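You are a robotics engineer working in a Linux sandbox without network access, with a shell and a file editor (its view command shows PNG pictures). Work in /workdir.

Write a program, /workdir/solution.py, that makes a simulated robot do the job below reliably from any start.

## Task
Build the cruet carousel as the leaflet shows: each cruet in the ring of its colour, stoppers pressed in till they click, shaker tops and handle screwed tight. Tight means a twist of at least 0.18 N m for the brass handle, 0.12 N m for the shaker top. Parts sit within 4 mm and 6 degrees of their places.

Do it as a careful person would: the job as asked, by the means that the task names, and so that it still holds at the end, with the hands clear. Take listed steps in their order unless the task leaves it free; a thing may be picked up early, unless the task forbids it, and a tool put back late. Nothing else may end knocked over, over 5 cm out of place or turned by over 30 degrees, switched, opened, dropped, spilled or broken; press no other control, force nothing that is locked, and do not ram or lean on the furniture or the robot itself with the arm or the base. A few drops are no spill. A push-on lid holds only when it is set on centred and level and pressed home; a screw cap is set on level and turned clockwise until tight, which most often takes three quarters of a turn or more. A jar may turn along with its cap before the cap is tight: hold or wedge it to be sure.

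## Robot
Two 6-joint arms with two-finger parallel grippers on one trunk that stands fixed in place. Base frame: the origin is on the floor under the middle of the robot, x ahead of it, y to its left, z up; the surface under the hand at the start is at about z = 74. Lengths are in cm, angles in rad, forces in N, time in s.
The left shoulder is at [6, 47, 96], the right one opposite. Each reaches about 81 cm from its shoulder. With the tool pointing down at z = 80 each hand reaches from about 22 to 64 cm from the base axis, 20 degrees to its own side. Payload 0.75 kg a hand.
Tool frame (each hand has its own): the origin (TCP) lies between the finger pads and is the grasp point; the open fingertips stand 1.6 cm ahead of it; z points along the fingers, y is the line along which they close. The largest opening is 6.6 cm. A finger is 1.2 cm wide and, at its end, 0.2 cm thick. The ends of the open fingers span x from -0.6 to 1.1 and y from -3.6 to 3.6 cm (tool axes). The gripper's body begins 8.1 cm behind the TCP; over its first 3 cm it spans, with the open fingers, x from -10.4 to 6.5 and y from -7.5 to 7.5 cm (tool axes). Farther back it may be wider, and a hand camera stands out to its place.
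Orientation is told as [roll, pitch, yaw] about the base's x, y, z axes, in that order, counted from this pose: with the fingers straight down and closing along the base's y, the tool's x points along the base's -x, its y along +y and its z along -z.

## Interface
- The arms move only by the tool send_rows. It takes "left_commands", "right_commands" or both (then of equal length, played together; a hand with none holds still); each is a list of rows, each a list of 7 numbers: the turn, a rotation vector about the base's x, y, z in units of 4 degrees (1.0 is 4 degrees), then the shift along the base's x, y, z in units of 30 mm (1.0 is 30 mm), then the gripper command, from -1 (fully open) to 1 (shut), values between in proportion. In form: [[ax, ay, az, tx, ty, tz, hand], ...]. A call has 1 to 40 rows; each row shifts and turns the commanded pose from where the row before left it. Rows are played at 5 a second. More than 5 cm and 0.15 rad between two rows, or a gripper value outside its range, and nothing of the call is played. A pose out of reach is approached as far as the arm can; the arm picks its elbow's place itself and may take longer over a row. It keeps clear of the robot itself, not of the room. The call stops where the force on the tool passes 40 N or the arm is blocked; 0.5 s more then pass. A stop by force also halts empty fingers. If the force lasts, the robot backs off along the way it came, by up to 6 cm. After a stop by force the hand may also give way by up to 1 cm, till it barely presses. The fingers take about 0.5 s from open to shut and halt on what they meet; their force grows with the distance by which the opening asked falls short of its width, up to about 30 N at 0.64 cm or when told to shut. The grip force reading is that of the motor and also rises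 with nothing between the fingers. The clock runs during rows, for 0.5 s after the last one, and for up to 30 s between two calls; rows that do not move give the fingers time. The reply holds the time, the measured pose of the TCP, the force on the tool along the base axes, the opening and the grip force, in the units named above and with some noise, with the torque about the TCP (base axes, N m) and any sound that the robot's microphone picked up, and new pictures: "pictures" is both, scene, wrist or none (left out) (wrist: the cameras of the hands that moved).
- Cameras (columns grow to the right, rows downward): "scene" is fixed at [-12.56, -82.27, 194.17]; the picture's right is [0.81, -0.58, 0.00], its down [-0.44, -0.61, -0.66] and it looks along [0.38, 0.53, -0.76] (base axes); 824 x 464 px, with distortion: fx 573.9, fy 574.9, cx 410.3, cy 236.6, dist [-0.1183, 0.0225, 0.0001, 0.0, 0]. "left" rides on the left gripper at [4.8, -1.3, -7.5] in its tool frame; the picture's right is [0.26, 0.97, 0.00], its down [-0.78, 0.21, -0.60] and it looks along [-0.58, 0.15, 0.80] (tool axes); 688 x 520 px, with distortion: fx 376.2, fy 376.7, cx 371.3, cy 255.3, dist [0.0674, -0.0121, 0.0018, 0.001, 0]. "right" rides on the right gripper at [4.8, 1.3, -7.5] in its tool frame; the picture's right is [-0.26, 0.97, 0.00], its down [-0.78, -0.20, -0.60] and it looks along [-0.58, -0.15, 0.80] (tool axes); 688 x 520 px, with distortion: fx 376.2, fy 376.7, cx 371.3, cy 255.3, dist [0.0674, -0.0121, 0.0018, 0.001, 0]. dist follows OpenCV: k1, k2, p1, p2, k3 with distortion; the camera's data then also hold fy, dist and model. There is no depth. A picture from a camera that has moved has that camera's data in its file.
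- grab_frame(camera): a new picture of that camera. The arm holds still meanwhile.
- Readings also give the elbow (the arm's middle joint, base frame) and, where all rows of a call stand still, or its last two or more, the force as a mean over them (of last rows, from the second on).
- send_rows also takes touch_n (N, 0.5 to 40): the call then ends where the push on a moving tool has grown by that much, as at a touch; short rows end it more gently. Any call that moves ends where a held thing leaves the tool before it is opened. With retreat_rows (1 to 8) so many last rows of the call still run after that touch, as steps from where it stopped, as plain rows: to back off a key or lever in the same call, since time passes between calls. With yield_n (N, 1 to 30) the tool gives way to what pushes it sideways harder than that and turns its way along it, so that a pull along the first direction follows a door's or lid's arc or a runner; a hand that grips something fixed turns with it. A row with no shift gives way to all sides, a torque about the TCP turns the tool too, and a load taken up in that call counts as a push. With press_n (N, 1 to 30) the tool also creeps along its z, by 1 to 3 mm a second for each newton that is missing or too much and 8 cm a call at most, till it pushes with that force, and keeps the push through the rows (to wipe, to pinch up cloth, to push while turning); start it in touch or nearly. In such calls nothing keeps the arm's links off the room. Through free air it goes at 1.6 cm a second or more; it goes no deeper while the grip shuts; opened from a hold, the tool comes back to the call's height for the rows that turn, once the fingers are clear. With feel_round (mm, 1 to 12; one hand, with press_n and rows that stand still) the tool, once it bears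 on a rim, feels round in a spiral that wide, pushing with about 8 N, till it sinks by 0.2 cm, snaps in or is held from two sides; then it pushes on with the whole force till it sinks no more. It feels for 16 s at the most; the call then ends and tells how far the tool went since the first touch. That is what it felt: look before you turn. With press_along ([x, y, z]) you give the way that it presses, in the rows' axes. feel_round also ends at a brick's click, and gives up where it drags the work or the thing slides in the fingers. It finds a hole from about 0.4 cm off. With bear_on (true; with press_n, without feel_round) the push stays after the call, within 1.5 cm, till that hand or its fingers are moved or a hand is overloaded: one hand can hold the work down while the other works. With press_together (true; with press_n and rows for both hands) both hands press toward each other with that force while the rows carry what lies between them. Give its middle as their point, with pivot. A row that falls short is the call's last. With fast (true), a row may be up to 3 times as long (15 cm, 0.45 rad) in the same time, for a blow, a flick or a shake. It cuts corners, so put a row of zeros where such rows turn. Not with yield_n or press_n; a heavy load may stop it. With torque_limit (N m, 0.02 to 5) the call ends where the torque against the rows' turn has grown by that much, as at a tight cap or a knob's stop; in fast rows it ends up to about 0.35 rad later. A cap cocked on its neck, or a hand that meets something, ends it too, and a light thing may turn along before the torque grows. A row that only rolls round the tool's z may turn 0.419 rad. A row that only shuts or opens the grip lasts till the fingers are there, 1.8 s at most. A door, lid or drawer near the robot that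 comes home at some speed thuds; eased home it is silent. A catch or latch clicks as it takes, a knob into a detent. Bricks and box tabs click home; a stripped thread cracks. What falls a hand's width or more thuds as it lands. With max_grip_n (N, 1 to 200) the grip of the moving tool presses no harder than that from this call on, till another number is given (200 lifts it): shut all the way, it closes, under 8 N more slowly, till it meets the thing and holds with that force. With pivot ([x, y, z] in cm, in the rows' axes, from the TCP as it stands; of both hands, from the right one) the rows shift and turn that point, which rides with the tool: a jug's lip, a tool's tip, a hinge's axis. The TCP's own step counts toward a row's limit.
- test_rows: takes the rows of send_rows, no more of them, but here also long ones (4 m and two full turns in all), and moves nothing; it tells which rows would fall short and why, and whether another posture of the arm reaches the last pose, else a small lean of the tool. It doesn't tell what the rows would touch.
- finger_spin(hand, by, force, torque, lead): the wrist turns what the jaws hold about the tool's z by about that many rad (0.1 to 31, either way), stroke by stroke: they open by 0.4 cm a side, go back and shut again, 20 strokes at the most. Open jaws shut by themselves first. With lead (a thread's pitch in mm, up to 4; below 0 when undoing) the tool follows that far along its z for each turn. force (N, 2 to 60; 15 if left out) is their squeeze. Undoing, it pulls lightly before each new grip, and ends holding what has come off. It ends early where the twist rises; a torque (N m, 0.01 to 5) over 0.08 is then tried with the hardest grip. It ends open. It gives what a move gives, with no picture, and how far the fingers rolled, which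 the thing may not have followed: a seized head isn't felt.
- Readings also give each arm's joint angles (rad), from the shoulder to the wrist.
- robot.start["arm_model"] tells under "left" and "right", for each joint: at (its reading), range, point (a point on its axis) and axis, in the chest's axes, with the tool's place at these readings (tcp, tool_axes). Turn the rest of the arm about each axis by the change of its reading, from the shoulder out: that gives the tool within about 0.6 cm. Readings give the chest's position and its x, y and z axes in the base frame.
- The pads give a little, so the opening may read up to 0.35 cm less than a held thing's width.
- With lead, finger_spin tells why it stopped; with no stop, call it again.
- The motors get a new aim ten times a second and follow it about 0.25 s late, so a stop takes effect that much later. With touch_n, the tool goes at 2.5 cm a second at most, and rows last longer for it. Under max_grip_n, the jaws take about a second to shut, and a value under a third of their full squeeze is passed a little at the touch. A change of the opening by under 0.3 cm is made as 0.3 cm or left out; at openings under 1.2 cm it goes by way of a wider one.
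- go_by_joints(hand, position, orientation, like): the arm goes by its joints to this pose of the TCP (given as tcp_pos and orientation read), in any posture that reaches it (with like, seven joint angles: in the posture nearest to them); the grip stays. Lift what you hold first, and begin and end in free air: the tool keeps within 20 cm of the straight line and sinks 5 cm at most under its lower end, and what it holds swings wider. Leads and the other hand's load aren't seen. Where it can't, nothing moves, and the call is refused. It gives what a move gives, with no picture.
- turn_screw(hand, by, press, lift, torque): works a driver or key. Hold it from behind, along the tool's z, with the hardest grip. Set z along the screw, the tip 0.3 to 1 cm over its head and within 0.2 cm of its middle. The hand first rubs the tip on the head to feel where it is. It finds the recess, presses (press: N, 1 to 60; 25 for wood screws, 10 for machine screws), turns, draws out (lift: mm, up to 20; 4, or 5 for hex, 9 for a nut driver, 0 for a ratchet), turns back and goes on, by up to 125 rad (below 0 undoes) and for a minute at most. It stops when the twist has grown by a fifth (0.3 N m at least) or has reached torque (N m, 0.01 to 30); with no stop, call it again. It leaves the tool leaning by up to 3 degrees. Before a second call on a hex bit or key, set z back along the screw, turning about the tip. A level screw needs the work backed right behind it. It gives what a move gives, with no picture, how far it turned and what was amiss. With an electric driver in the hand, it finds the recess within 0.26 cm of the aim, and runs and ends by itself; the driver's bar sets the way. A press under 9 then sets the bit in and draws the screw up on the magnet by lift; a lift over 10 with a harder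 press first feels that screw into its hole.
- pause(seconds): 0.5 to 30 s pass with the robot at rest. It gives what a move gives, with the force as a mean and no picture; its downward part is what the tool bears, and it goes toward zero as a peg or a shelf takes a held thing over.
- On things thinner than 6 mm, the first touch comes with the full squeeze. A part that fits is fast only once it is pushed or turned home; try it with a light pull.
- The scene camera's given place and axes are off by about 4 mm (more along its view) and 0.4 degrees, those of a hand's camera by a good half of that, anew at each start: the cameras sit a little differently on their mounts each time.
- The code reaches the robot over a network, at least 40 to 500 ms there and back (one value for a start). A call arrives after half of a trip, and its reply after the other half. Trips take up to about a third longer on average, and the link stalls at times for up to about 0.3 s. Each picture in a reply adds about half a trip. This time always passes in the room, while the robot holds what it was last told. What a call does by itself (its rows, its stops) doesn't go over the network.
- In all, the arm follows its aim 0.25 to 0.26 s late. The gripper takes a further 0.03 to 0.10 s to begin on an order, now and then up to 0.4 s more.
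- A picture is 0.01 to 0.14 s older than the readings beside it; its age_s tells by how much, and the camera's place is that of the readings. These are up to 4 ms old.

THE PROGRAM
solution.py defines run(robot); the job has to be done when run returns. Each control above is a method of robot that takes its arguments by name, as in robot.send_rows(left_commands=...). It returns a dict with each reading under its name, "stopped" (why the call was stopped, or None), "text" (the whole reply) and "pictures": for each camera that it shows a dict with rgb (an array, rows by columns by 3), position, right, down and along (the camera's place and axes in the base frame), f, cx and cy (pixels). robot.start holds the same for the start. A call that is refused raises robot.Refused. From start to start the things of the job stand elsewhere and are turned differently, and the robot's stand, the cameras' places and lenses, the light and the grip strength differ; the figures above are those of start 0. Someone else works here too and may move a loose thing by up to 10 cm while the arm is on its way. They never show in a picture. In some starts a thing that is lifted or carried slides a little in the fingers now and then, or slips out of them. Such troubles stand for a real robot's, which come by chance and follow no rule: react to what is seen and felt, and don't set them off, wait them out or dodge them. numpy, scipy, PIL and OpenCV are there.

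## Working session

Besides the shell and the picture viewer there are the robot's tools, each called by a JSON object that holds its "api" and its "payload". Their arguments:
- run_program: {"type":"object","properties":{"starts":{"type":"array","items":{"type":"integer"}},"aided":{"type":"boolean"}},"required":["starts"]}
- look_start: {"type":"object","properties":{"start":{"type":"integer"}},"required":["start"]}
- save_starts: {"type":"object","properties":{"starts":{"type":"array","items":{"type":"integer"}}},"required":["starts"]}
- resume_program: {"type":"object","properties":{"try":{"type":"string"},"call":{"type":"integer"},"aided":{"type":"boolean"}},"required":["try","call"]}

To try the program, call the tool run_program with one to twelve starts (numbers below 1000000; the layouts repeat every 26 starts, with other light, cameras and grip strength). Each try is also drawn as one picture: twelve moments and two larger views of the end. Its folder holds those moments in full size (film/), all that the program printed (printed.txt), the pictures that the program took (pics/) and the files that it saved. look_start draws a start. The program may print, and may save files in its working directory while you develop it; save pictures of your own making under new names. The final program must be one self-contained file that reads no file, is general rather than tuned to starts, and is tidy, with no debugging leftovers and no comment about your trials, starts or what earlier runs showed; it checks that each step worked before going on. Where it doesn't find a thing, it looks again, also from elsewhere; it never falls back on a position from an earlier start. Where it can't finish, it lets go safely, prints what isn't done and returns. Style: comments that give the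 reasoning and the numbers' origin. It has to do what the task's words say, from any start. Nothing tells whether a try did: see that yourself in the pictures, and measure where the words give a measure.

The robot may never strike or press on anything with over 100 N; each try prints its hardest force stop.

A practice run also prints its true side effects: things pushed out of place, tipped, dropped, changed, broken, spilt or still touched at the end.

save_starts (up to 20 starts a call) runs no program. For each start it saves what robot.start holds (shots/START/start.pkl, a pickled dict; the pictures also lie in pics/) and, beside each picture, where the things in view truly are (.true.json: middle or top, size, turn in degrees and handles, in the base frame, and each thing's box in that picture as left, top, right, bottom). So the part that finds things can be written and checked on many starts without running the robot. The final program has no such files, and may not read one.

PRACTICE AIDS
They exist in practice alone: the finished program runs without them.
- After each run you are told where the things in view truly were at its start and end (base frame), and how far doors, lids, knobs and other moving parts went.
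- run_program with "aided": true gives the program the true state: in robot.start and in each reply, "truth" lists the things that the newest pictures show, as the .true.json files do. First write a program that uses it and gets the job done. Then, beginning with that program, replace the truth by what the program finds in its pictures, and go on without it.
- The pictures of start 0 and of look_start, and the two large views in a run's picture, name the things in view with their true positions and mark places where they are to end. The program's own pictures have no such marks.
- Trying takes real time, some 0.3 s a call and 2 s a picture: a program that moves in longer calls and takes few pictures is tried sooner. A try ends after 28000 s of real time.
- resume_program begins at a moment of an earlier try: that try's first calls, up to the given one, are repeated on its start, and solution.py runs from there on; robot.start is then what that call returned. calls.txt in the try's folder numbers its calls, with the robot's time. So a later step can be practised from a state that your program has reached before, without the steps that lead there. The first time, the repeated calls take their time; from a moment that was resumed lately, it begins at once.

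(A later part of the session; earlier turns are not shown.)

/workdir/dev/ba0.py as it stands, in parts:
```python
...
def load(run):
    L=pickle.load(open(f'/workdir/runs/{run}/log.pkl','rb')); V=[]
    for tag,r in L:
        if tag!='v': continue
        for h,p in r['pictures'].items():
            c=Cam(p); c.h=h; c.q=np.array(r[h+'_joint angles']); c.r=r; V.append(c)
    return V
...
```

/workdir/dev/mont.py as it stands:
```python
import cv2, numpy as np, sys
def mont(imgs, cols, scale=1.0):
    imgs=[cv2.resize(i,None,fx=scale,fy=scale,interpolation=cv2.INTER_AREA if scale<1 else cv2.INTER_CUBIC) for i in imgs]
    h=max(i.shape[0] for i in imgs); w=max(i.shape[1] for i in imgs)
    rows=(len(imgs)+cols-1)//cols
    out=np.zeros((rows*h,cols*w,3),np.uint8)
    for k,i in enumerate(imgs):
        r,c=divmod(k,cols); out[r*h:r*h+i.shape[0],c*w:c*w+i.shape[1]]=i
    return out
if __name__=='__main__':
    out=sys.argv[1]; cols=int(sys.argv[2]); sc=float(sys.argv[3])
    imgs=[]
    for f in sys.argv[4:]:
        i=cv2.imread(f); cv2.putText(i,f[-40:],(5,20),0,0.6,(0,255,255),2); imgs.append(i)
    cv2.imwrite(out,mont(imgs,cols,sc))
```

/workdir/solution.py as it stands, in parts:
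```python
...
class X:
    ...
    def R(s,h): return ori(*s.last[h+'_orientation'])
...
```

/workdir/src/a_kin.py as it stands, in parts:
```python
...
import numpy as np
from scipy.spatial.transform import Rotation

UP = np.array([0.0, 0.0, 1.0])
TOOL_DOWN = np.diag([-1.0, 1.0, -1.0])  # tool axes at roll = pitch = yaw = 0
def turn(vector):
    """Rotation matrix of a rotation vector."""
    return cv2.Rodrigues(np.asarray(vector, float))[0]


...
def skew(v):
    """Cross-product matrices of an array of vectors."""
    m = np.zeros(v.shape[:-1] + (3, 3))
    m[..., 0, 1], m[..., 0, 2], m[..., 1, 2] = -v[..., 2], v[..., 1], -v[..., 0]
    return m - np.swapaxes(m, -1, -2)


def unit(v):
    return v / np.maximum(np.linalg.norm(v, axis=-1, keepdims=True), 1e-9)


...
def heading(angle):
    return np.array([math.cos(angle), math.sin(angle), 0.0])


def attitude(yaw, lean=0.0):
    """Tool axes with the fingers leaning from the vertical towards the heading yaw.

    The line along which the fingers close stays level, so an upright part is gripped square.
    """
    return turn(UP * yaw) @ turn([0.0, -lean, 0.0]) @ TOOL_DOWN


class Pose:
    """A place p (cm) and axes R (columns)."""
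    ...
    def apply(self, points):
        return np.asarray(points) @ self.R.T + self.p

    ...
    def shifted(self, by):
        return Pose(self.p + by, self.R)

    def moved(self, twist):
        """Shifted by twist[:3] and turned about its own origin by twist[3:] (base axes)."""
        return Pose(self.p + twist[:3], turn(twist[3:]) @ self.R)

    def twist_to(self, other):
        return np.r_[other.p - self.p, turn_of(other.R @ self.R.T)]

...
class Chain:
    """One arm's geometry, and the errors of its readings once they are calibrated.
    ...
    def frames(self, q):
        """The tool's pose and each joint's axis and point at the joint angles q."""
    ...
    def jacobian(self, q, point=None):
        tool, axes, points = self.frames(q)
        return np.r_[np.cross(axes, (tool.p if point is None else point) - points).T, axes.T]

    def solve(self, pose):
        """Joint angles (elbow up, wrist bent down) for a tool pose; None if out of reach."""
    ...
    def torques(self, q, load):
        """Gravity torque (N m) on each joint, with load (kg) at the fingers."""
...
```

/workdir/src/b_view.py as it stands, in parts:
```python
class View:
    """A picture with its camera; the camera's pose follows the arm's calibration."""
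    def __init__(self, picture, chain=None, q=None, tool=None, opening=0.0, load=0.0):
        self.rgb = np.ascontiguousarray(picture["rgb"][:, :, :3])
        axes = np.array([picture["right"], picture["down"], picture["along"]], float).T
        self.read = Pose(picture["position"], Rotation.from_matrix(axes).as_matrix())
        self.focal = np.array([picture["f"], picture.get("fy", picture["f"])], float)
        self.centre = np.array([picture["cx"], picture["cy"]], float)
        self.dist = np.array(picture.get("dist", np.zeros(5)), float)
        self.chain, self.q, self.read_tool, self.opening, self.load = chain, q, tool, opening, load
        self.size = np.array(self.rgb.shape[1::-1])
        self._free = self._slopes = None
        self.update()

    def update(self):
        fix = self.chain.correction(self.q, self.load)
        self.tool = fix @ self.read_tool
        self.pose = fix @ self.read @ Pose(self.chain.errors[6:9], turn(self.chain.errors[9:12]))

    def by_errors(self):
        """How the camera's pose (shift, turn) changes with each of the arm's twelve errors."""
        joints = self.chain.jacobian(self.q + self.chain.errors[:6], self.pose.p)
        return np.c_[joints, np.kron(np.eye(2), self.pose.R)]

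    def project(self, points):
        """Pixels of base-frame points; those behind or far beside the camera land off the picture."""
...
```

```bash
cd /workdir; python3 - <<'E'
s=open('src/a_kin.py').read()
s=s.replace("from scipy.spatial.transform import Rotation\n","from scipy import sparse\nfrom scipy.spatial import ConvexHull\nfrom scipy.spatial.transform import Rotation\n")
open('src/a_kin.py','w').write(s)
s=open('src/b_view.py').read()
s=s.replace("self._free = self._slopes = None","self._smooth = None")
s='''

def _hull(*slices):
    """Face planes of the convex body through rectangles (x0, x1, y0, y1, z)."""
    corners = [(x, y, z) for x0, x1, y0, y1, z in slices for x in (x0, x1) for y in (y0, y1)]
    return np.unique(ConvexHull(corners).equations.round(5), axis=0)


# The hand in tool axes (cm). A finger's y counts outward from its pad: a blade that widens from
# the tip, then its thick root. Finger sizes are read off the hand camera's pictures, the body's
# are those of the robot's description.
FINGER = [_hull((-0.25, 0.95, 0.0, 0.2, 1.6), (-1.7, 2.7, 0.0, 2.1, -4.8)),
          _hull((-1.7, 2.7, 0.0, 2.2, -4.8), (-2.3, 3.3, 0.0, 2.2, -5.5), (-2.3, 3.3, 0.0, 2.2, -6.4),
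                (-1.8, 1.8, 0.0, 2.2, -8.1))]
PALM = _hull((-2.8, 2.8, -7.5, 7.5, -8.1), (-3.5, 3.5, -7.5, 7.5, -11.5), (-3.5, 3.5, -3.5, 3.5, -21.0))
STALK = _hull((2.5, 6.5, -2.8, 2.8, -6.6), (2.5, 6.5, -2.8, 2.8, -10.5))
HOUSING = _hull((-10.4, -2.8, -2.8, 2.8, -10.0), (-10.4, -2.8, -2.8, 2.8, -16.0))


def finger_hulls(opening):
    hulls = []
    for sign in (1.0, -1.0):
        for planes in FINGER:
            hulls.append(np.c_[planes[:, :3] * [1.0, sign, 1.0], planes[:, 3] - planes[:, 1] * opening / 2])
    return hulls


def hull_blocks(planes, points, eye, margin):
    """Whether the sight lines from points to eye pass through the hull, grown by margin."""
    a = points @ planes[:, :3].T + planes[:, 3] - margin
    b = eye @ planes[:, :3].T + planes[:, 3] - margin
    with np.errstate(divide="ignore", invalid="ignore"):
        t = a / (a - b)
    enter = np.where(a > 0, np.where(b > 0, 2.0, t), 0.0).max(axis=1)
    leave = np.where((a <= 0) & (b > 0), t, 1.0).min(axis=1)
    return enter < leave
'''+s+'''
    def in_sight(self, points, margin=0.1):
        """Whether points lie in the picture and not behind the fingers."""
        pixels = self.project(points)
        seen = ((pixels > 3) & (pixels < self.size - 4)).all(axis=1)
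        local, eye = self.tool.local(points), self.tool.local(self.pose.p)
        for planes in finger_hulls(self.opening):
            seen &= ~hull_blocks(planes, local, eye, margin)
        return seen

    def sample(self, pixels):
        """Colours at pixels, slightly smoothed against the grain."""
        if self._smooth is None:
            self._smooth = cv2.GaussianBlur(self.rgb.astype(np.float32), (0, 0), 0.8)
        flat = pixels.reshape(-1, 2).astype(np.float32)
        rows = -(-len(flat) // 1000)  # remap takes maps of limited width only
        grid = np.resize(flat, (rows, 1000, 2))
        colours = cv2.remap(self._smooth, grid, None, cv2.INTER_LINEAR, borderMode=cv2.BORDER_REPLICATE)
        return colours.reshape(-1, 3)[:len(flat)].reshape(pixels.shape[:-1] + (3,))
'''
open('src/b_view.py','w').write(s)
E
cat > src/c_calib.py <<'E'


def find_features(view):
    """SIFT features of a view that are clear of the fingers: (pixels, descriptors, spread in px)."""
    grey = cv2.cvtColor(view.rgb, cv2.COLOR_RGB2GRAY)
    grey = cv2.convertScaleAbs(grey, alpha=220.0 / max(np.percentile(grey, 99), 40.0))
    keys, marks = cv2.SIFT_create(1800, contrastThreshold=0.012).detectAndCompute(grey, None)
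    if len(keys) < 20:
        return np.zeros((0, 2)), np.zeros((0, 128), np.float32), np.zeros(0)
    pixels = np.array([k.pt for k in keys]) - 0.25  # SIFT's doubled picture shifts them by a quarter pixel
    free = view.in_sight(view.pose.p + 30.0 * view.rays(pixels), 0.25)
    marks = np.sqrt(marks / np.maximum(marks.sum(axis=1, keepdims=True), 1.0))
    spread = 0.5 * np.clip(np.array([k.size for k in keys]) / 4, 1, 4)
    return pixels[free], marks[free], spread[free]


def feature_tracks(views):
    """Features matched over three or more views: (view index, point index, pixel, spread, points)."""
    features = [find_features(view) for view in views]
    rays = [view.rays(f[0]) if len(f[0]) else None for view, f in zip(views, features)]
    parent = {}

    def root(key):
        while parent.setdefault(key, key) != key:
            key = parent[key]
        return key

    for i, j in ((i, j) for i in range(len(views)) for j in range(i)):
        if rays[i] is None or rays[j] is None:
            continue
        likeness = features[i][1] @ features[j][1].T
        rows = np.arange(len(likeness))
        best = likeness.argmax(axis=1)
        mutual = likeness.argmax(axis=0)[best] == rows
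        first = likeness[rows, best]
        likeness[rows, best] = 0
        a = rows[mutual & (1 - first < 0.6 * (1 - likeness.max(axis=1)))]  # Lowe's ratio, squared
        if len(a) < 15:
            continue
        flat = [(r @ v.pose.R) for r, v in ((rays[i][a], views[i]), (rays[j][best[a]], views[j]))]
        flat = [f[:, :2] / f[:, 2:] for f in flat]
        agree = cv2.findEssentialMat(flat[0], flat[1], np.eye(3), cv2.RANSAC, 0.999, 1.0 / views[i].focal[0])[1]
        if agree is not None and agree.sum() >= 12:
            for k in a[agree.ravel() > 0]:
                parent[root((i, k))] = root((j, best[k]))
    groups = {}
    for key in list(parent):
        groups.setdefault(root(key), []).append(key)
    seen, points = [], []
    for group in groups.values():
        if len(group) < 3 or len({i for i, _ in group}) < len(group):
            continue
        d = np.array([rays[i][k] for i, k in group])
        eyes = np.array([views[i].pose.p for i, _ in group])
        across = np.eye(3) - d[:, :, None] * d[:, None, :]
        if np.linalg.eigvalsh(across.sum(axis=0))[0] < 0.01:
            continue
        point = np.linalg.solve(across.sum(axis=0), np.einsum("nij,nj->i", across, eyes))
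        # The readings are off by up to some 6 degrees; a ray that misses by more is a wrong match.
        if 66.0 < point[2] < 110.0 and (np.sum(unit(point - eyes) * d, axis=1) > math.cos(0.13)).all():
            seen += [(i, len(points), *features[i][0][k], features[i][2][k]) for i, k in group]
            points.append(point)
    seen = np.array(seen).reshape(-1, 5)
    return seen[:, 0].astype(int), seen[:, 1].astype(int), seen[:, 2:4], seen[:, 4], np.array(points)


def feature_equations(views, chains, tracks, scale):
    """Normal equations (H, g) of the arms' errors from the tracks, with the points eliminated.

    Also returns a function that moves the points once the errors' step is known, and the share
    of the observations that fit. Misses beyond scale (in spreads) count less and less.
    """
    which, point, pixel, spread, points = tracks
    n, width = len(which), 12 * len(chains)
    miss, by_point, by_error = np.zeros((n, 2)), np.zeros((n, 2, 3)), np.zeros((n, 2, width))
    for i, view in enumerate(views):
        own = np.flatnonzero(which == i)
        X = points[point[own]]
        miss[own] = view.project(X) - pixel[own]
        by_point[own] = J = view.by_point(X)
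        k = 12 * chains.index(view.chain)
        by_error[own, :, k:k + 12] = np.concatenate([-J, J @ skew(X - view.pose.p)], axis=2) @ view.by_errors()
    size = np.linalg.norm(miss, axis=1) / spread
    weight = 1 / (spread ** 2 * (1 + (size / scale) ** 2))
    gather = sparse.csr_matrix((weight, (point, np.arange(n))), shape=(len(points), n))
    both = np.concatenate([by_point, by_error, miss[:, :, None]], axis=2)
    sums = (gather @ np.einsum("nia,nib->nab", by_point, both).reshape(n, -1)).reshape(len(points), 3, -1)
    solved = np.linalg.solve(sums[:, :, :3] + 1e-4 * np.eye(3), sums[:, :, 3:])
    rest = both[:, :, 3:].reshape(2 * n, -1)
    system = rest.T @ (rest * np.repeat(weight, 2)[:, None]) - np.einsum("pia,pib->ab", sums[:, :, 3:], solved)

    def follow(step):
        points[:] -= solved @ np.r_[step, 1.0]

    return system[:-1, :-1], system[:-1, -1], follow, float(np.mean(size < 3))
E
cat > dev/build.sh <<'E'
#!/bin/bash
cd /workdir; cat src/[a-y]_*.py > dev/lib.py; cat dev/lib.py ${1:-src/z_run.py} > solution.py
E
chmod +x dev/build.sh; cat src/[a-y]_*.py > dev/lib.py
cat > dev/tools.py <<'E'
import sys,pickle,time; sys.path.insert(0,'/workdir/dev')
from lib import *
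from mont import mont
np.set_printoptions(precision=2,suppress=True,linewidth=200)
def rd_pose(r,h): return Pose(r[h+'_tcp_pos'],Rotation.from_euler('xyz',r[h+'_orientation']).as_matrix()@TOOL_DOWN)
def start_of(s): return pickle.load(open(f'/workdir/shots/{s}/start.pkl','rb'))
def old_views(run,chains,tags=None):
    V=[]
    for tag,r in pickle.load(open(f'/workdir/runs/{run}/log.pkl','rb')):
        if tags and tag not in tags: continue
        for h,p in r['pictures'].items():
            v=View(p,chains[h],np.array(r[h+'_joint angles'])[Chain.JOINTS],rd_pose(r,h),r[h+'_grip_width']); v.h=h; v.tag=tag; v.truth=r.get('truth'); V.append(v)
    return V
def bright(rgb,g=0.7): return np.ascontiguousarray((255*(rgb[:,:,::-1]/255.)**g).astype(np.uint8))
E
cd dev; cat > t1.py <<'E'
from tools import *
st=start_of(9); C={h:Chain(st,h) for h in('left','right')}
V=old_views('005_start9',C)
for v in V[::20]: print(C[v.h].solve(v.read_tool)-v.q)
C['left'].errors[6:9]=V[50].pose.R.T@V[50].tool.R@[-0.05,0.08,-0.2]
ims=[]
for v in [v for v in V if v.tag=='fing'][6:]:
    v.update()
    g=np.mgrid[0:688,0:520].T.reshape(-1,2); s=v.in_sight(v.pose.p+30*v.rays(g),0.0).reshape(520,688)
    im=bright(v.rgb,0.5); im[cv2.morphologyEx(s.astype(np.uint8),cv2.MORPH_GRADIENT,np.ones((2,2)))>0]=(0,255,255); ims.append(im)
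cv2.imwrite('/workdir/v/a.png',mont(ims,3,0.7))
for s in(0,3,9):
    st=start_of(s); C={h:Chain(st,h) for h in('left','right')}; ch=list(C.values())
    V=old_views(f'005_start{s}',C,('v',))[::2]
    t=time.time(); tr=feature_tracks(V); print(time.time()-t,len(tr[0]),len(tr[4]))
    for it in range(12):
        H,g,fol,ok=feature_equations(V,ch,tr,max(1.5,40*0.6**it))
        w=np.tile(Chain.SPREAD,2)**-2.; x=np.r_[ch[0].errors,ch[1].errors]
        d=-np.linalg.solve(H+np.diag(w),g+w*x); fol(d)
        for k,c in enumerate(ch): c.errors+=d[12*k:12*k+12]
        for v in V: v.update()
    print(time.time()-t,ok,abs(d).max())
    for c in ch: print(np.degrees(c.errors[:6]),c.errors[6:9],np.degrees(c.errors[9:]))
    pickle.dump(({h:C[h].errors for h in C},tr),open(f'cal{s}.pkl','wb'))
E
python3 t1.py
```

```text
[-0.   -0.01  0.01  0.   -0.01 -0.  ]
[ 0.  0. -0. -0.  0.  0.]
[-0.  0.  0.  0.  0.  0.]
[-0. -0.  0.  0. -0. -0.]
[-0. -0.  0.  0. -0.  0.]
18.331634759902954 5853 1179
18.66980814933777 0.9056893900563814 0.0006127881299936314
[ 0.24  0.34 -0.17 -1.71  0.47 -2.66] [-0.21 -0.18  0.1 ] [-0.01  0.11  0.23]
[ 0.2   0.21 -0.92  0.02  0.87 -4.44] [ 0.03 -0.32 -0.09] [-0.15  0.11 -0.02]
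22.95259141921997 9771 1813
23.34283971786499 0.9276430252788865 0.0007134616086540478
[ 0.3   0.24 -0.45 -1.47  2.12  3.49] [-0.22  0.12 -0.25] [-0.06 -0.05  0.02]
[ 0.99  0.45 -0.56 -2.38  0.67 -1.48] [-0.19  0.07 -0.47] [-0.34  0.24 -0.18]
16.633777618408203 7849 1546
16.984761476516724 0.9450885463116321 0.0009303962095708305
[ 0.06 -0.25 -0.18  1.13 -0.28 -1.27] [0.03 0.09 0.01] [ 0.07 -0.09  0.  ]
[-2.11 -0.09 -0.67  4.37  3.1   2.5 ] [-0.13  0.08 -0.18] [-0.    0.05  0.06]
```

View /workdir/v/a.png

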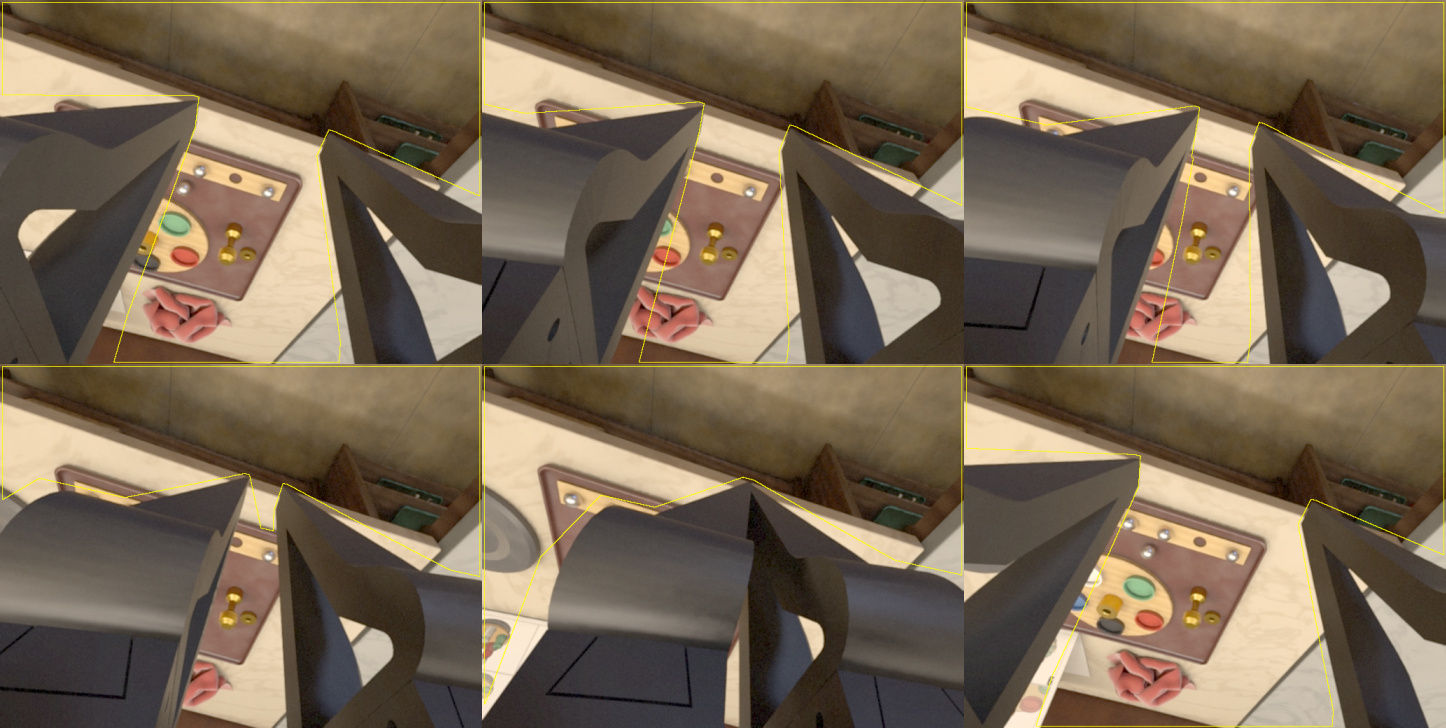

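```bash
cd /workdir; python3 - <<'E'
s=open('src/b_view.py').read()
s=s.replace("""(-1.7, 2.7, 0.0, 2.1, -4.8)),
          _hull((-1.7, 2.7, 0.0, 2.2, -4.8), (-2.3, 3.3, 0.0, 2.2, -5.5), (-2.3, 3.3, 0.0, 2.2, -6.4),
                (-1.8, 1.8, 0.0, 2.2, -8.1))]""","""(-1.7, 2.7, 0.2, 2.0, -4.8)),
          _hull((-1.7, 2.7, 0.3, 2.2, -4.8), (-2.3, 3.2, 0.4, 2.2, -5.5), (-2.3, 3.2, 0.4, 2.2, -6.4),
                (-1.8, 1.8, 0.4, 2.2, -8.1))]""")
open('src/b_view.py','w').write(s)
E
cat > src/d_shape.py <<'E'


class Shape:
    """A solid of revolution: its section as (radius, height) corners, going out, up and back in.

    rims are the corners that show as crisp circles; limbs tells whether its sides show too.
    """

    def __init__(self, section, rims=None, limbs=True, solid=True):
        self.section = np.array(section, float)
        self.rims = self.section[self.section[:, 0] > 0] if rims is None else np.array(rims, float).reshape(-1, 2)
        self.radius, self.height = self.section.max(axis=0)
        a, b = self.section, np.roll(self.section, -1, axis=0)
        real = (a[:, 0] > 0) | (b[:, 0] > 0)
        self.a, self.b = a[real], b[real]
        self.normals = unit((self.b - self.a)[:, ::-1] * [1.0, -1.0])
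        self.limbs, self.solid = limbs, solid

    def edges(self, eye, spacing):
        """Points and tangents of the rims and limbs, as seen from eye (all in its own axes)."""
        points, tangents = [np.zeros((0, 3))], [np.zeros((0, 3))]
        for r, z in self.rims:
            phi = np.linspace(0, 2 * math.pi, int(np.clip(2 * math.pi * r / spacing, 12, 160)), endpoint=False)
            c, s = np.cos(phi), np.sin(phi)
            points.append(np.c_[r * c, r * s, np.full(len(phi), z)])
            tangents.append(np.c_[-s, c, np.zeros(len(phi))])
        off, bearing = max(math.hypot(eye[0], eye[1]), 1e-6), math.atan2(eye[1], eye[0])
        for a, b, n in zip(self.a, self.b, self.normals) if self.limbs else ():
            cosine = (a[0] - n[1] / n[0] * (eye[2] - a[1])) / off if n[0] > 0.05 else 2.0
            if abs(cosine) < 1:
                count = max(1, int(np.linalg.norm(b - a) / spacing))
                rz = a + (b - a) * ((np.arange(count) + 0.5) / count)[:, None]
                for phi in (bearing + math.acos(cosine), bearing - math.acos(cosine)):
                    lift = np.array([heading(phi), UP])
                    points.append(rz @ lift)
                    tangents.append(np.tile(unit(b - a) @ lift, (count, 1)))
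        return np.concatenate(points), np.concatenate(tangents)

    def blocks(self, points, eye):
        """Whether the sight lines from points to eye cut one of its faces (each is a cone)."""
        d = eye - points
        far = np.linalg.norm(d, axis=1, keepdims=True)
        d = d / far
        aa = (d[:, :2] ** 2).sum(axis=1, keepdims=True)
        bb = (d[:, :2] * points[:, :2]).sum(axis=1, keepdims=True)
        cc = (points[:, :2] ** 2).sum(axis=1, keepdims=True)
        nr, nz = self.normals.T
        k0, k1 = (self.normals * self.a).sum(axis=1) - nz * points[:, 2:], -nz * d[:, 2:]
        A, B, C = nr ** 2 * aa - k1 ** 2, nr ** 2 * bb - k0 * k1, nr ** 2 * cc - k0 ** 2
        square = B * B - A * C
        hit = np.zeros(len(points), bool)
        side = self.b - self.a
        for sign in (1.0, -1.0):
            t = (-B + sign * np.sqrt(np.maximum(square, 0))) / np.where(np.abs(A) < 1e-12, 1e-12, A)
            r = np.sqrt(np.maximum(aa * t * t + 2 * bb * t + cc, 0)) - self.a[:, 0]
            z = points[:, 2:] + t * d[:, 2:] - self.a[:, 1]
            along = (r * side[:, 0] + z * side[:, 1]) / (side ** 2).sum(axis=1)
            hit |= ((square > -1e-9) & (t > 0.06) & (t < far) & (along >= 0) & (along <= 1)
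                    & (np.abs(r * nr + z * nz) < 1e-3)).any(axis=1)
        return hit


class Thing:
    """A part: its pose (origin in the middle of its underside) and its pieces, each a shape with an offset."""

    def __init__(self, kind, pose):
        self.kind, self.pose = kind, pose
        self.pieces = KINDS[kind]
        self.radius = self.pieces[0][0].radius
        self.height = self.pieces[0][0].height

    def blocks(self, points, eye):
        points, eye = self.pose.local(points), self.pose.local(eye)
        d = unit(eye - points)
        middle = UP * self.height / 2 - points
        near = np.linalg.norm(np.cross(d, middle), axis=1) < math.hypot(self.radius, self.height / 2) + 0.1
        hit = np.zeros(len(points), bool)
        if near.any():
            for shape, offset in self.pieces:
                if shape.solid:
                    hit[near] |= shape.blocks(points[near] - offset, eye - offset)
        return hit

    def outline(self, view, others=(), pixels=5.0):
        """Its visible edges in a view, about that many pixels apart: points and picture normals."""
        eye = self.pose.local(view.pose.p)
        spacing = pixels * max(np.linalg.norm(eye), 6.0) / view.focal[0]
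        parts = [shape.edges(eye - offset, spacing) for shape, offset in self.pieces]
        points = self.pose.apply(np.concatenate([p + offset for (p, _), (_, offset) in zip(parts, self.pieces)]))
        tangents = np.concatenate([t for _, t in parts]) @ self.pose.R.T
        keep = view.in_sight(points)
        points, tangents = points[keep], tangents[keep]
        for thing in [self] + [t for t in others if t is not self]:
            if len(points):
                keep = ~thing.blocks(points, view.pose.p)
                points, tangents = points[keep], tangents[keep]
        along = unit(view.project(points + 0.01 * tangents) - view.project(points))
        return points, along[:, ::-1] * [1.0, -1.0]


def edge_strength(view, pixels, normals, reach):
    """Colour contrast across each edge, at offsets of half a pixel out to reach on both sides."""
    steps = np.arange(-2 * reach - 2, 2 * reach + 3) * 0.5
    line = pixels[:, None] + steps[None, :, None] * normals[:, None]
    aside = normals[:, None, ::-1] * [1.5, -1.5]
    colours = view.sample(np.stack([line - aside, line, line + aside])).mean(axis=0)
    # Dividing by the brightness's root keeps edges in the shade comparable with those in the light.
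    change = colours[:, 4:] - colours[:, :-4]
    return np.linalg.norm(change, axis=2) / np.sqrt(colours[:, 2:-2].mean(axis=2) + 15.0), steps[2:-2]


def nearest_edges(view, pixels, normals, reach):
    """For each predicted edge the offset (px) of the best edge near it, and how clear that is (0..1)."""
    strength, steps = edge_strength(view, pixels, normals, int(math.ceil(reach)) + 1)
    mid = strength[:, 1:-1]
    peak = (mid >= strength[:, :-2]) & (mid > strength[:, 2:])
    clear = mid ** 2 / (mid ** 2 + 0.9 ** 2)  # the grain alone gives about 0.3
    merit = np.where(peak, clear * np.sqrt(np.sqrt(mid)) * np.exp(-(steps[1:-1] / reach) ** 2), 0.0)
    k, rows = merit.argmax(axis=1), np.arange(len(pixels))
    left, top, right = (strength[rows, k + i] for i in range(3))
    offset = steps[k + 1] + 0.25 * (left - right) / np.minimum(left - 2 * top + right, -1e-6)
    found = merit[rows, k] > 0
    return np.where(found, offset, 0.0), np.where(found, clear[rows, k], 0.0)


def edge_equations(thing, view, others, reach):
    """Edge misses of a thing in a view: (change with its twist, misses in px, weights, points)."""
    points, normals = thing.outline(view, others)
    if len(points) < 4:
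        return np.zeros((0, 6)), np.zeros(0), np.zeros(0), np.zeros((0, 3))
    offset, clear = nearest_edges(view, view.project(points), normals, reach)
    across = np.einsum("ni,nij->nj", normals, view.by_point(points))
    weight = clear / (1 + (offset / (0.35 * reach + 0.3)) ** 2) ** 2
    return np.c_[across, np.cross(points - thing.pose.p, across)], offset, weight, points


def fit(thing, views, others=(), spread=(1.0, 1.0, 0, 0, 0, 0), reaches=(8, 5, 3, 2, 2)):
    """Moves a thing until its edges lie on those of the pictures; returns the share that do.

    spread tells how far it may be off: six sizes (cm, rad) along the base axes, or twists as rows.
    """
    basis = np.diag(spread) if np.ndim(spread) == 1 else np.array(spread)
    basis = basis[np.abs(basis).sum(axis=1) > 0]
    total = np.zeros(len(basis))
    share = 0.0
    for reach in reaches:
        H, g, good, count = np.eye(len(basis)), -total, 0.0, 0
        for view in views:
            J, offset, weight, _ = edge_equations(thing, view, others, reach)
            J = J @ basis.T
            H, g = H + J.T @ (J * weight[:, None]), g + J.T @ (weight * offset)
            good, count = good + weight.sum(), count + len(weight)
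        step = np.linalg.solve(H, g)
        total = total + step
        thing.pose = thing.pose.moved(step @ basis)
        share = good / (count + 5.0)
    return share
E
cat > src/e_parts.py <<'E'


def _around(shape, radius, count, z=0.0):
    return [(shape, radius * heading(2 * math.pi * k / count) + UP * z) for k in range(count)]


def _one(*args, **kwargs):
    return [(Shape(*args, **kwargs), np.zeros(3))]


KINDS = {
    "foot": _one([(0, 0), (8.5, 0), (8.5, 1.6), (0, 1.6)]),
    "cage": _one([(0, 0), (6.1, 0), (6.1, 0.8), (0, 0.8)]),
    "platter": _one([(0, 0), (9.8, 0), (9.8, 0.8), (0, 0.8)]),
}
E
cat src/[a-y]_*.py > dev/lib.py; cd dev; cat > heat.py <<'E'
from tools import *
def setup(s,extra=()):
    st=start_of(s); C={h:Chain(st,h) for h in('left','right')}
    E,tr=pickle.load(open(f'cal{s}.pkl','rb'))
    for h in C: C[h].errors=E[h].copy()
    V=old_views(f'005_start{s}',C,('v',))
    for e in extra: V+=old_views(e,C)
    return C,V,tr,{t['name']:np.array(t['centre']) for t in V[0].truth}
def heat(V,c,rs,zs,maxd=32,n=36):
    R,Z=np.meshgrid(rs,zs); tot=np.zeros(R.shape);cnt=0
    phi=np.linspace(0,2*np.pi,n,endpoint=False); e=np.c_[np.cos(phi),np.sin(phi),0*phi]; t=np.c_[-np.sin(phi),np.cos(phi),0*phi]
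    for v in V:
        if np.linalg.norm(v.pose.p-c)>maxd: continue
        ok=v.in_sight(c+e*rs[len(rs)//2]+UP*zs[len(zs)//2])
        if ok.mean()<0.6: continue
        P=c+R[...,None,None]*e[ok]+Z[...,None,None]*UP
        uv=v.project(P); a=unit(v.project(P+0.01*t[ok])-uv); nn=a[...,::-1]*[1,-1]
        A=v.sample(uv+nn*.7);B=v.sample(uv-nn*.7)
        g=np.linalg.norm(A-B,axis=-1)/np.sqrt((A+B).mean(-1)/2+15)
        tot+=(g/(g+1.5)).mean(-1);cnt+=1; v._smooth=None
    return tot/max(cnt,1),cnt
def peaks(h,rs,zs,k=10):
    from scipy.ndimage import maximum_filter,uniform_filter
    d=h-uniform_filter(h,15); m=(h==maximum_filter(h,7)); I=np.argwhere(m); I=I[np.argsort(-d[m])][:k]
    return ' '.join(f'({rs[j]:.2f},{zs[i]:.2f}|{d[i,j]*100:.0f})' for i,j in I)
if __name__=='__main__':
  for s in(0,3,9):
    C,V,tr,T=setup(s,['004_start0'] if s==0 else [])
    for k,n,z in(('foot','carousel foot',74),('cage','ball cage',74.5),('platter','bamboo platter',74.5)):
        t=Thing(k,Pose([*T[n][:2],z])); W=[v for v in V if np.linalg.norm(v.pose.p-t.pose.p)<32]
        sh=fit(t,W,spread=(1,1,1,.05,.05,0),reaches=(10,8,5,3,2,2)); print(s,k,t.pose.p-[*T[n][:2],z],t.pose.R[:2,2]*57,sh,len(W))
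        for v in V: v._smooth=None
E
time python3 heat.py
```

```text
0 foot [ 0.21  0.23 -0.74] [-0.26 -0.06] 0.5240616689346337 26
0 cage [0.31 0.26 0.11] [-0.34  0.15] 0.5830317835918128 12
0 platter [ 0.07  0.17 -0.03] [-0.24  0.16] 0.512305693464407 15
3 foot [-0.08  0.07 -0.35] [ 3.44 -0.2 ] 0.2737951219605213 17
3 cage [0. 0. 0.] [0. 0.] 0.0 0
3 platter [-0.4   0.17  0.27] [1.51 0.18] 0.3558135841852205 11
9 foot [ 0.16 -0.25 -0.29] [0.28 0.22] 0.34980957054635403 8
9 cage [0. 0. 0.] [0. 0.] 0.0 0
9 platter [-0.04 -0.47  0.22] [ 1.11 -0.7 ] 0.7317385378532786 1
real	0m1.935s
user	0m1.596s
sys	0m0.444s
```

```bash
cd /workdir/dev; cat > t2.py <<'E'
from heat import *
C,V,tr,T=setup(0,['004_start0'])
ims=[]
for n,z,d,rm,zm in(('carousel foot',74,[.21,.23],9,3),('ball cage',74.5,[.31,.26],6.6,2.6),('bamboo platter',74.5,[.07,.17],10.2,3.8)):
    rs=np.arange(0.3,rm,0.04); zs=np.arange(-0.5,zm,0.04)
    h,c=heat(V,np.r_[T[n][:2]+d,z],rs,zs); print(n,c,peaks(h,rs,zs))
    ims.append(cv2.applyColorMap((255*(h[::-1]-h.min())/np.ptp(h)).astype(np.uint8),cv2.COLORMAP_INFERNO))
cv2.imwrite('/workdir/v/a.png',mont(ims,3,2))
E
python3 t2.py
```

```text
carousel foot 15 (3.90,1.42|31) (5.30,1.42|31) (8.50,0.90|25) (8.02,1.50|23) (0.62,1.46|16) (0.66,2.14|6) (0.34,0.86|4) (0.30,0.22|4) (4.54,2.66|3) (4.18,2.90|2)
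ball cage 12 (0.66,1.74|33) (6.10,0.90|31) (1.38,1.78|21) (1.34,0.86|13) (3.74,0.90|8) (5.18,0.94|8) (1.02,1.26|7) (0.30,2.22|7) (0.62,0.86|3) (0.42,0.34|3)
bamboo platter 3 (0.66,2.98|34) (1.70,3.10|32) (9.82,0.70|17) (1.70,0.86|11) (0.30,3.58|9) (0.30,1.42|8) (0.34,2.30|6) (0.30,-0.50|6) (4.70,0.70|5) (2.22,2.06|5)
```

View /workdir/v/a.png

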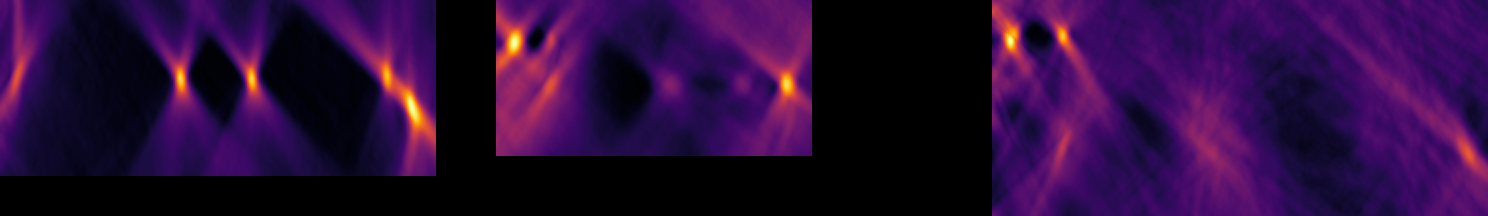

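```bash
cd /workdir/dev; cat > t3.py <<'E'
from tools import *
import re
for s in(0,3,9):
  st=start_of(s); C={h:Chain(st,h) for h in('left','right')}
  L=pickle.load(open(f'/workdir/runs/005_start{s}/log.pkl','rb')); lines=open(f'/workdir/runs/005_start{s}/printed.txt').read().strip().split('\n')
  prev=None; A=[]
  for (tag,r),l in zip(L,lines):
    if ' right p' not in l or tag!='v': continue
    if 'reach' in r['text']: break
    f=lambda k: np.array(re.search(k+r'=\[([^\]]*)\]',l).group(1).split(),float)
    m=rd_pose(r,'right'); cmd=Pose(m.p-f('err'),turn(-np.radians(f('eR')))@m.R); c=C['right']
    q=c.solve(m); qc=c.solve(cmd)
    if prev is not None:
        v=np.linalg.solve(c.jacobian(qc),prev.twist_to(cmd)); A.append((q-qc,v,c.torques(q,0)))
    prev=cmd
  if len(A)<10: continue
  A=np.array(A)
  for j in range(6):
    ok=abs(A[:,1,j])>0.06
    X=np.c_[np.sign(A[ok,1,j]),A[ok,2,j],np.ones(ok.sum())]; y=np.degrees(A[ok,0,j]); b=np.linalg.lstsq(X,y,rcond=1e-3)[0]
    print(s,j,ok.sum(),'dir,tau,const',b,'res',np.std(y-X@b).round(3),'tau range',A[:,2,j].min().round(2),A[:,2,j].max().round(2))
E
python3 t3.py
```

```text
0 0 30 dir,tau,const [0.13 0.   0.25] res 0.296 tau range 0.0 0.0
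0 1 36 dir,tau,const [-0.63  0.26 -1.65] res 0.392 tau range 3.05 7.75
0 2 36 dir,tau,const [-0.36 -0.9   3.26] res 0.382 tau range 2.86 3.39
0 3 30 dir,tau,const [-0.31 -5.1   0.22] res 0.478 tau range -0.16 0.21
0 4 33 dir,tau,const [-0.02  3.29  0.32] res 0.602 tau range -0.11 0.16
0 5 39 dir,tau,const [ 0.1  19.42  0.12] res 0.486 tau range -0.02 0.01
```

```bash
cd /workdir; cat > dev/ex3.py <<'E'
import pickle
def run(robot):
    out=[]
    h='right'; c=Chain(robot.start,h)
    def rd(r): return Pose(r[h+'_tcp_pos'],Rotation.from_euler('xyz',r[h+'_orientation']).as_matrix()@TOOL_DOWN)
    S={'cmd':rd(robot.start)}
    def go(goal,tag,hold=0,step=3.):
        t=S['cmd'].twist_to(goal); n=max(1,math.ceil(max(np.linalg.norm(t[:3])/step,np.linalg.norm(t[3:])/.12)))
        row=[float(x) for x in np.r_[np.degrees(t[3:])/4/n,t[:3]/3/n,-1]]
        r=robot.send_rows(right_commands=[row]*n+[[0,0,0,0,0,0,-1]]*hold); S['cmd']=goal
        out.append((tag,goal.p,goal.R,rd(r).p,rd(r).R,r['t'],r[h+'_wrist_force'],'reach' in r['text']))
    base=Pose([42,-15,92],attitude(0.7,0.2))
    go(base,'go'); q=c.solve(base)
    for i in range(8): go(base,'creep',hold=3)
    for j in range(6):
        d=np.radians(0.15)
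        for sg,n in((1,12),(-1,18),(1,6)):
            for i in range(n):
                q[j]+=sg*d; go(c.frames(q)[0],f'j{j}')
    rng=np.random.default_rng(0)
    for i in range(50):
        g=Pose(rng.uniform([30,-45,88],[46,-10,100]),attitude(rng.uniform(-.3,1.3),rng.uniform(0,.6)))
        go(g,'far'); go(g.shifted([0,0,-2.]),'down',step=1.); go(g.shifted([0,0,-2.]),'still',hold=4)
    pickle.dump(out,open('out.pkl','wb'))
E
dev/build.sh dev/ex3.py
```

```text
(no output)
```

{"api": "run_program", "payload": {"starts": [0]}}

```text
start 0: the program ran to its end; ended at 465 s after 375 calls; force stops 0; side effects: none; picture: runs/006_start0/film.png
truly, at the start (base frame, cm): carousel foot middle [45.5, -11.8, 78.6], turned 74.0 degrees; ball cage middle [53.6, -49.0, 75.4], turned -90.0 degrees; steel ball middle [31.0, 28.3, 75.5], turned -91.0 degrees; steel ball middle [30.9, 23.7, 75.5], turned -91.0 degrees; steel ball middle [30.8, 19.1, 75.5], turned -91.0 degrees; steel ball middle [34.8, 26.9, 75.5], turned -64.0 degrees; steel ball middle [30.7, 9.9, 75.5], turned -91.0 degrees; steel ball middle [30.6, 5.3, 75.5], turned -91.0 degrees; bamboo platter middle [47.7, 12.8, 76.1], turned -91.0 degrees; brass collar middle [41.7, 27.2, 74.9], turned -39.0 degrees; soy bottle middle [56.0, -31.3, 78.3], turned -126.0 degrees; vinegar bottle middle [57.3, -37.7, 78.3], turned -90.0 degrees; chilli pot middle [49.3, -30.3, 76.9], turned -90.0 degrees; chilli pot lid middle [33.0, -30.2, 75.9], turned -89.0 degrees; salt shaker middle [49.3, -37.7, 77.5], turned -90.0 degrees; pepper shaker middle [41.0, -30.3, 77.5], turned -90.0 degrees
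truly, at the end (base frame, cm): carousel foot middle [45.5, -11.8, 78.6], turned 74.0 degrees; ball cage middle [53.6, -49.0, 75.4], turned -90.0 degrees; steel ball middle [31.0, 28.3, 75.5], turned -91.0 degrees; steel ball middle [30.9, 23.7, 75.5], turned -91.0 degrees; steel ball middle [30.8, 19.1, 75.5], turned -91.0 degrees; steel ball middle [34.8, 26.9, 75.5], turned -64.0 degrees; steel ball middle [30.7, 9.9, 75.5], turned -91.0 degrees; steel ball middle [30.6, 5.3, 75.5], turned -91.0 degrees; bamboo platter middle [47.7, 12.8, 76.1], turned -91.0 degrees; brass collar middle [41.7, 27.2, 74.9], turned -39.0 degrees; soy bottle middle [56.0, -31.3, 78.3], turned -126.0 degrees; vinegar bottle middle [57.3, -37.7, 78.3], turned -90.0 degrees; chilli pot middle [49.3, -30.3, 76.9], turned -90.0 degrees; chilli pot lid middle [33.0, -30.2, 75.9], turned -89.0 degrees; salt shaker middle [49.3, -37.7, 77.5], turned -90.0 degrees; pepper shaker middle [41.0, -30.3, 77.5], turned -90.0 degrees
```

```bash
cd /workdir/dev; cat > t4.py <<'E'
from tools import *
import glob
o=pickle.load(open(sorted(glob.glob('/workdir/runs/*/out.pkl'))[-1],'rb')); c=Chain(start_of(0),'right')
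Q=np.array([[c.solve(Pose(x[1],x[2])),c.solve(Pose(x[3],x[4]))] for x in o]); tags=np.array([x[0] for x in o]); print(sum(x[7] for x in o))
E=np.degrees(Q[:,1]-Q[:,0])
print(E[:9])
for j in range(6):
    I=tags==f'j{j}'; print(j,np.array2string(E[I,j],precision=2,max_line_width=400,separator=',').replace(' ',''))
I=np.where(tags=='far')[0]
for j in range(6):
  for name,K in(('far',I),('down',I+1),('still',I+2)):
    v=np.array([np.linalg.solve(c.jacobian(Q[k,0]),Pose(o[k-1-(name=='still')][1],o[k-1-(name=='still')][2]).twist_to(Pose(o[k][1],o[k][2])))[j] for k in K])
    tau=np.array([c.torques(Q[k,0],0)[j] for k in K]); ok=abs(v)>0.025
    if ok.sum()<8: continue
    X=np.c_[np.sign(v),tau,np.ones(len(K))][ok]; y=E[K,j][ok]; b=np.linalg.lstsq(X,y,rcond=1e-3)[0]
    print(j,name,ok.sum(),'pos',(v[ok]>0).sum(),'dir,tau,const',b,'res',np.std(y-X@b).round(3),'tau',tau.min().round(2),tau.max().round(2))
E
python3 t4.py
```

```text
0
[[-0.39 -0.6   0.03  0.49  0.39 -0.36]
 [-0.37 -0.53  0.03  0.52  0.26 -0.52]
 [-0.41 -0.48  0.03  0.54  0.32 -0.57]
 [-0.4  -0.49  0.14  0.53  0.23 -0.56]
 [-0.36 -0.47  0.18  0.53  0.16 -0.52]
 [-0.35 -0.43  0.17  0.53  0.19 -0.51]
 [-0.36 -0.44  0.23  0.53  0.14 -0.51]
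 [-0.36 -0.42  0.27  0.53  0.07 -0.51]
 [-0.35 -0.35  0.2   0.53  0.2  -0.51]]
0 [-0.37,-0.4,-0.48,-0.44,-0.43,-0.58,-0.51,-0.57,-0.37,-0.43,-0.52,-0.6,-0.45,-0.35,-0.27,-0.28,-0.31,-0.25,-0.13,-0.02,-0.19,-0.21,-0.18,-0.02,0.12,-0.14,-0.08,-0.09,-0.06,0.08,-0.07,-0.23,-0.31,-0.42,-0.53,-0.52]
1 [-0.49,-0.63,-0.78,-0.74,-0.85,-0.76,-0.82,-0.91,-1.,-0.94,-0.59,-0.74,-0.57,-0.38,-0.22,-0.06,0.09,0.18,0.35,0.48,0.61,0.74,0.59,0.68,0.84,0.86,1.01,0.92,0.89,0.88,0.7,0.54,0.34,0.17,0.03,-0.1]
2 [0.46,0.31,0.72,0.56,0.42,0.43,0.36,0.36,0.41,0.43,0.39,0.58,0.74,0.91,0.81,0.86,0.89,0.89,0.95,1.07,0.82,0.44,0.46,0.59,0.54,0.7,0.76,0.89,0.61,0.77,0.54,0.63,0.63,0.51,0.51,0.71]
3 [0.7,0.55,0.4,0.25,0.86,0.74,0.59,0.54,0.39,0.33,0.63,0.9,1.05,0.93,1.08,1.23,0.81,0.84,0.81,0.97,1.11,1.27,0.8,0.95,1.12,1.17,1.37,0.76,0.91,1.06,0.91,0.76,0.59,0.43,0.6,0.45]
4 [-0.24,-0.4,-0.55,-0.03,-0.16,-0.32,-0.34,-0.52,-0.7,-0.,-0.15,-0.31,-0.19,-0.04,0.14,0.11,0.27,0.45,0.52,-0.17,-0.03,0.12,0.27,0.32,0.37,0.5,0.55,-0.11,0.02,0.17,0.02,-0.13,-0.47,0.25,-0.05,-0.19]
5 [-1.25,-0.73,-0.71,-0.87,-0.99,-1.13,-1.29,-1.37,-1.51,-0.4,-0.64,-0.92,-0.78,-0.62,-0.77,-0.62,-0.47,-0.32,-0.27,-0.12,0.03,-0.45,-0.3,-0.15,0.02,0.03,-0.51,-0.36,-0.21,-0.05,-0.2,-0.35,-0.37,-0.52,-0.81,-1.09]
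0 far 46 pos 21 dir,tau,const [-0.05  0.    0.07] res 0.358 tau 0.0 0.0
1 far 47 pos 31 dir,tau,const [-0.51  0.09 -0.35] res 0.334 tau 1.79 7.02
1 down 35 pos 35 dir,tau,const [-0.57  0.11 -0.57] res 0.265 tau 1.86 7.05
1 still 35 pos 35 dir,tau,const [-0.56  0.12 -0.56] res 0.279 tau 1.86 7.05
2 far 50 pos 14 dir,tau,const [-0.55 -1.01  3.42] res 0.307 tau 2.79 3.61
2 down 42 pos 42 dir,tau,const [ 0.56 -0.43  0.56] res 0.271 tau 2.62 3.55
2 still 42 pos 42 dir,tau,const [ 0.63 -0.45  0.63] res 0.282 tau 2.62 3.55
3 far 48 pos 22 dir,tau,const [-0.15 -2.34  0.57] res 0.406 tau -0.29 0.28
3 down 12 pos 5 dir,tau,const [-0.11 -2.26  0.57] res 0.234 tau -0.28 0.27
3 still 12 pos 5 dir,tau,const [-0.06 -2.37  0.56] res 0.251 tau -0.28 0.27
4 far 50 pos 39 dir,tau,const [-0.35 -0.21  0.58] res 0.404 tau 0.01 0.36
4 down 50 pos 0 dir,tau,const [-0.44 -0.79  0.44] res 0.457 tau -0.01 0.36
4 still 50 pos 0 dir,tau,const [-0.4  -0.74  0.4 ] res 0.455 tau -0.01 0.36
5 far 47 pos 21 dir,tau,const [-0.02  0.   -0.51] res 0.545 tau -0.0 -0.0
5 down 22 pos 11 dir,tau,const [ 0.22  0.   -0.46] res 0.334 tau -0.0 -0.0
5 still 22 pos 11 dir,tau,const [ 0.27  0.   -0.46] res 0.368 tau -0.0 -0.0
```

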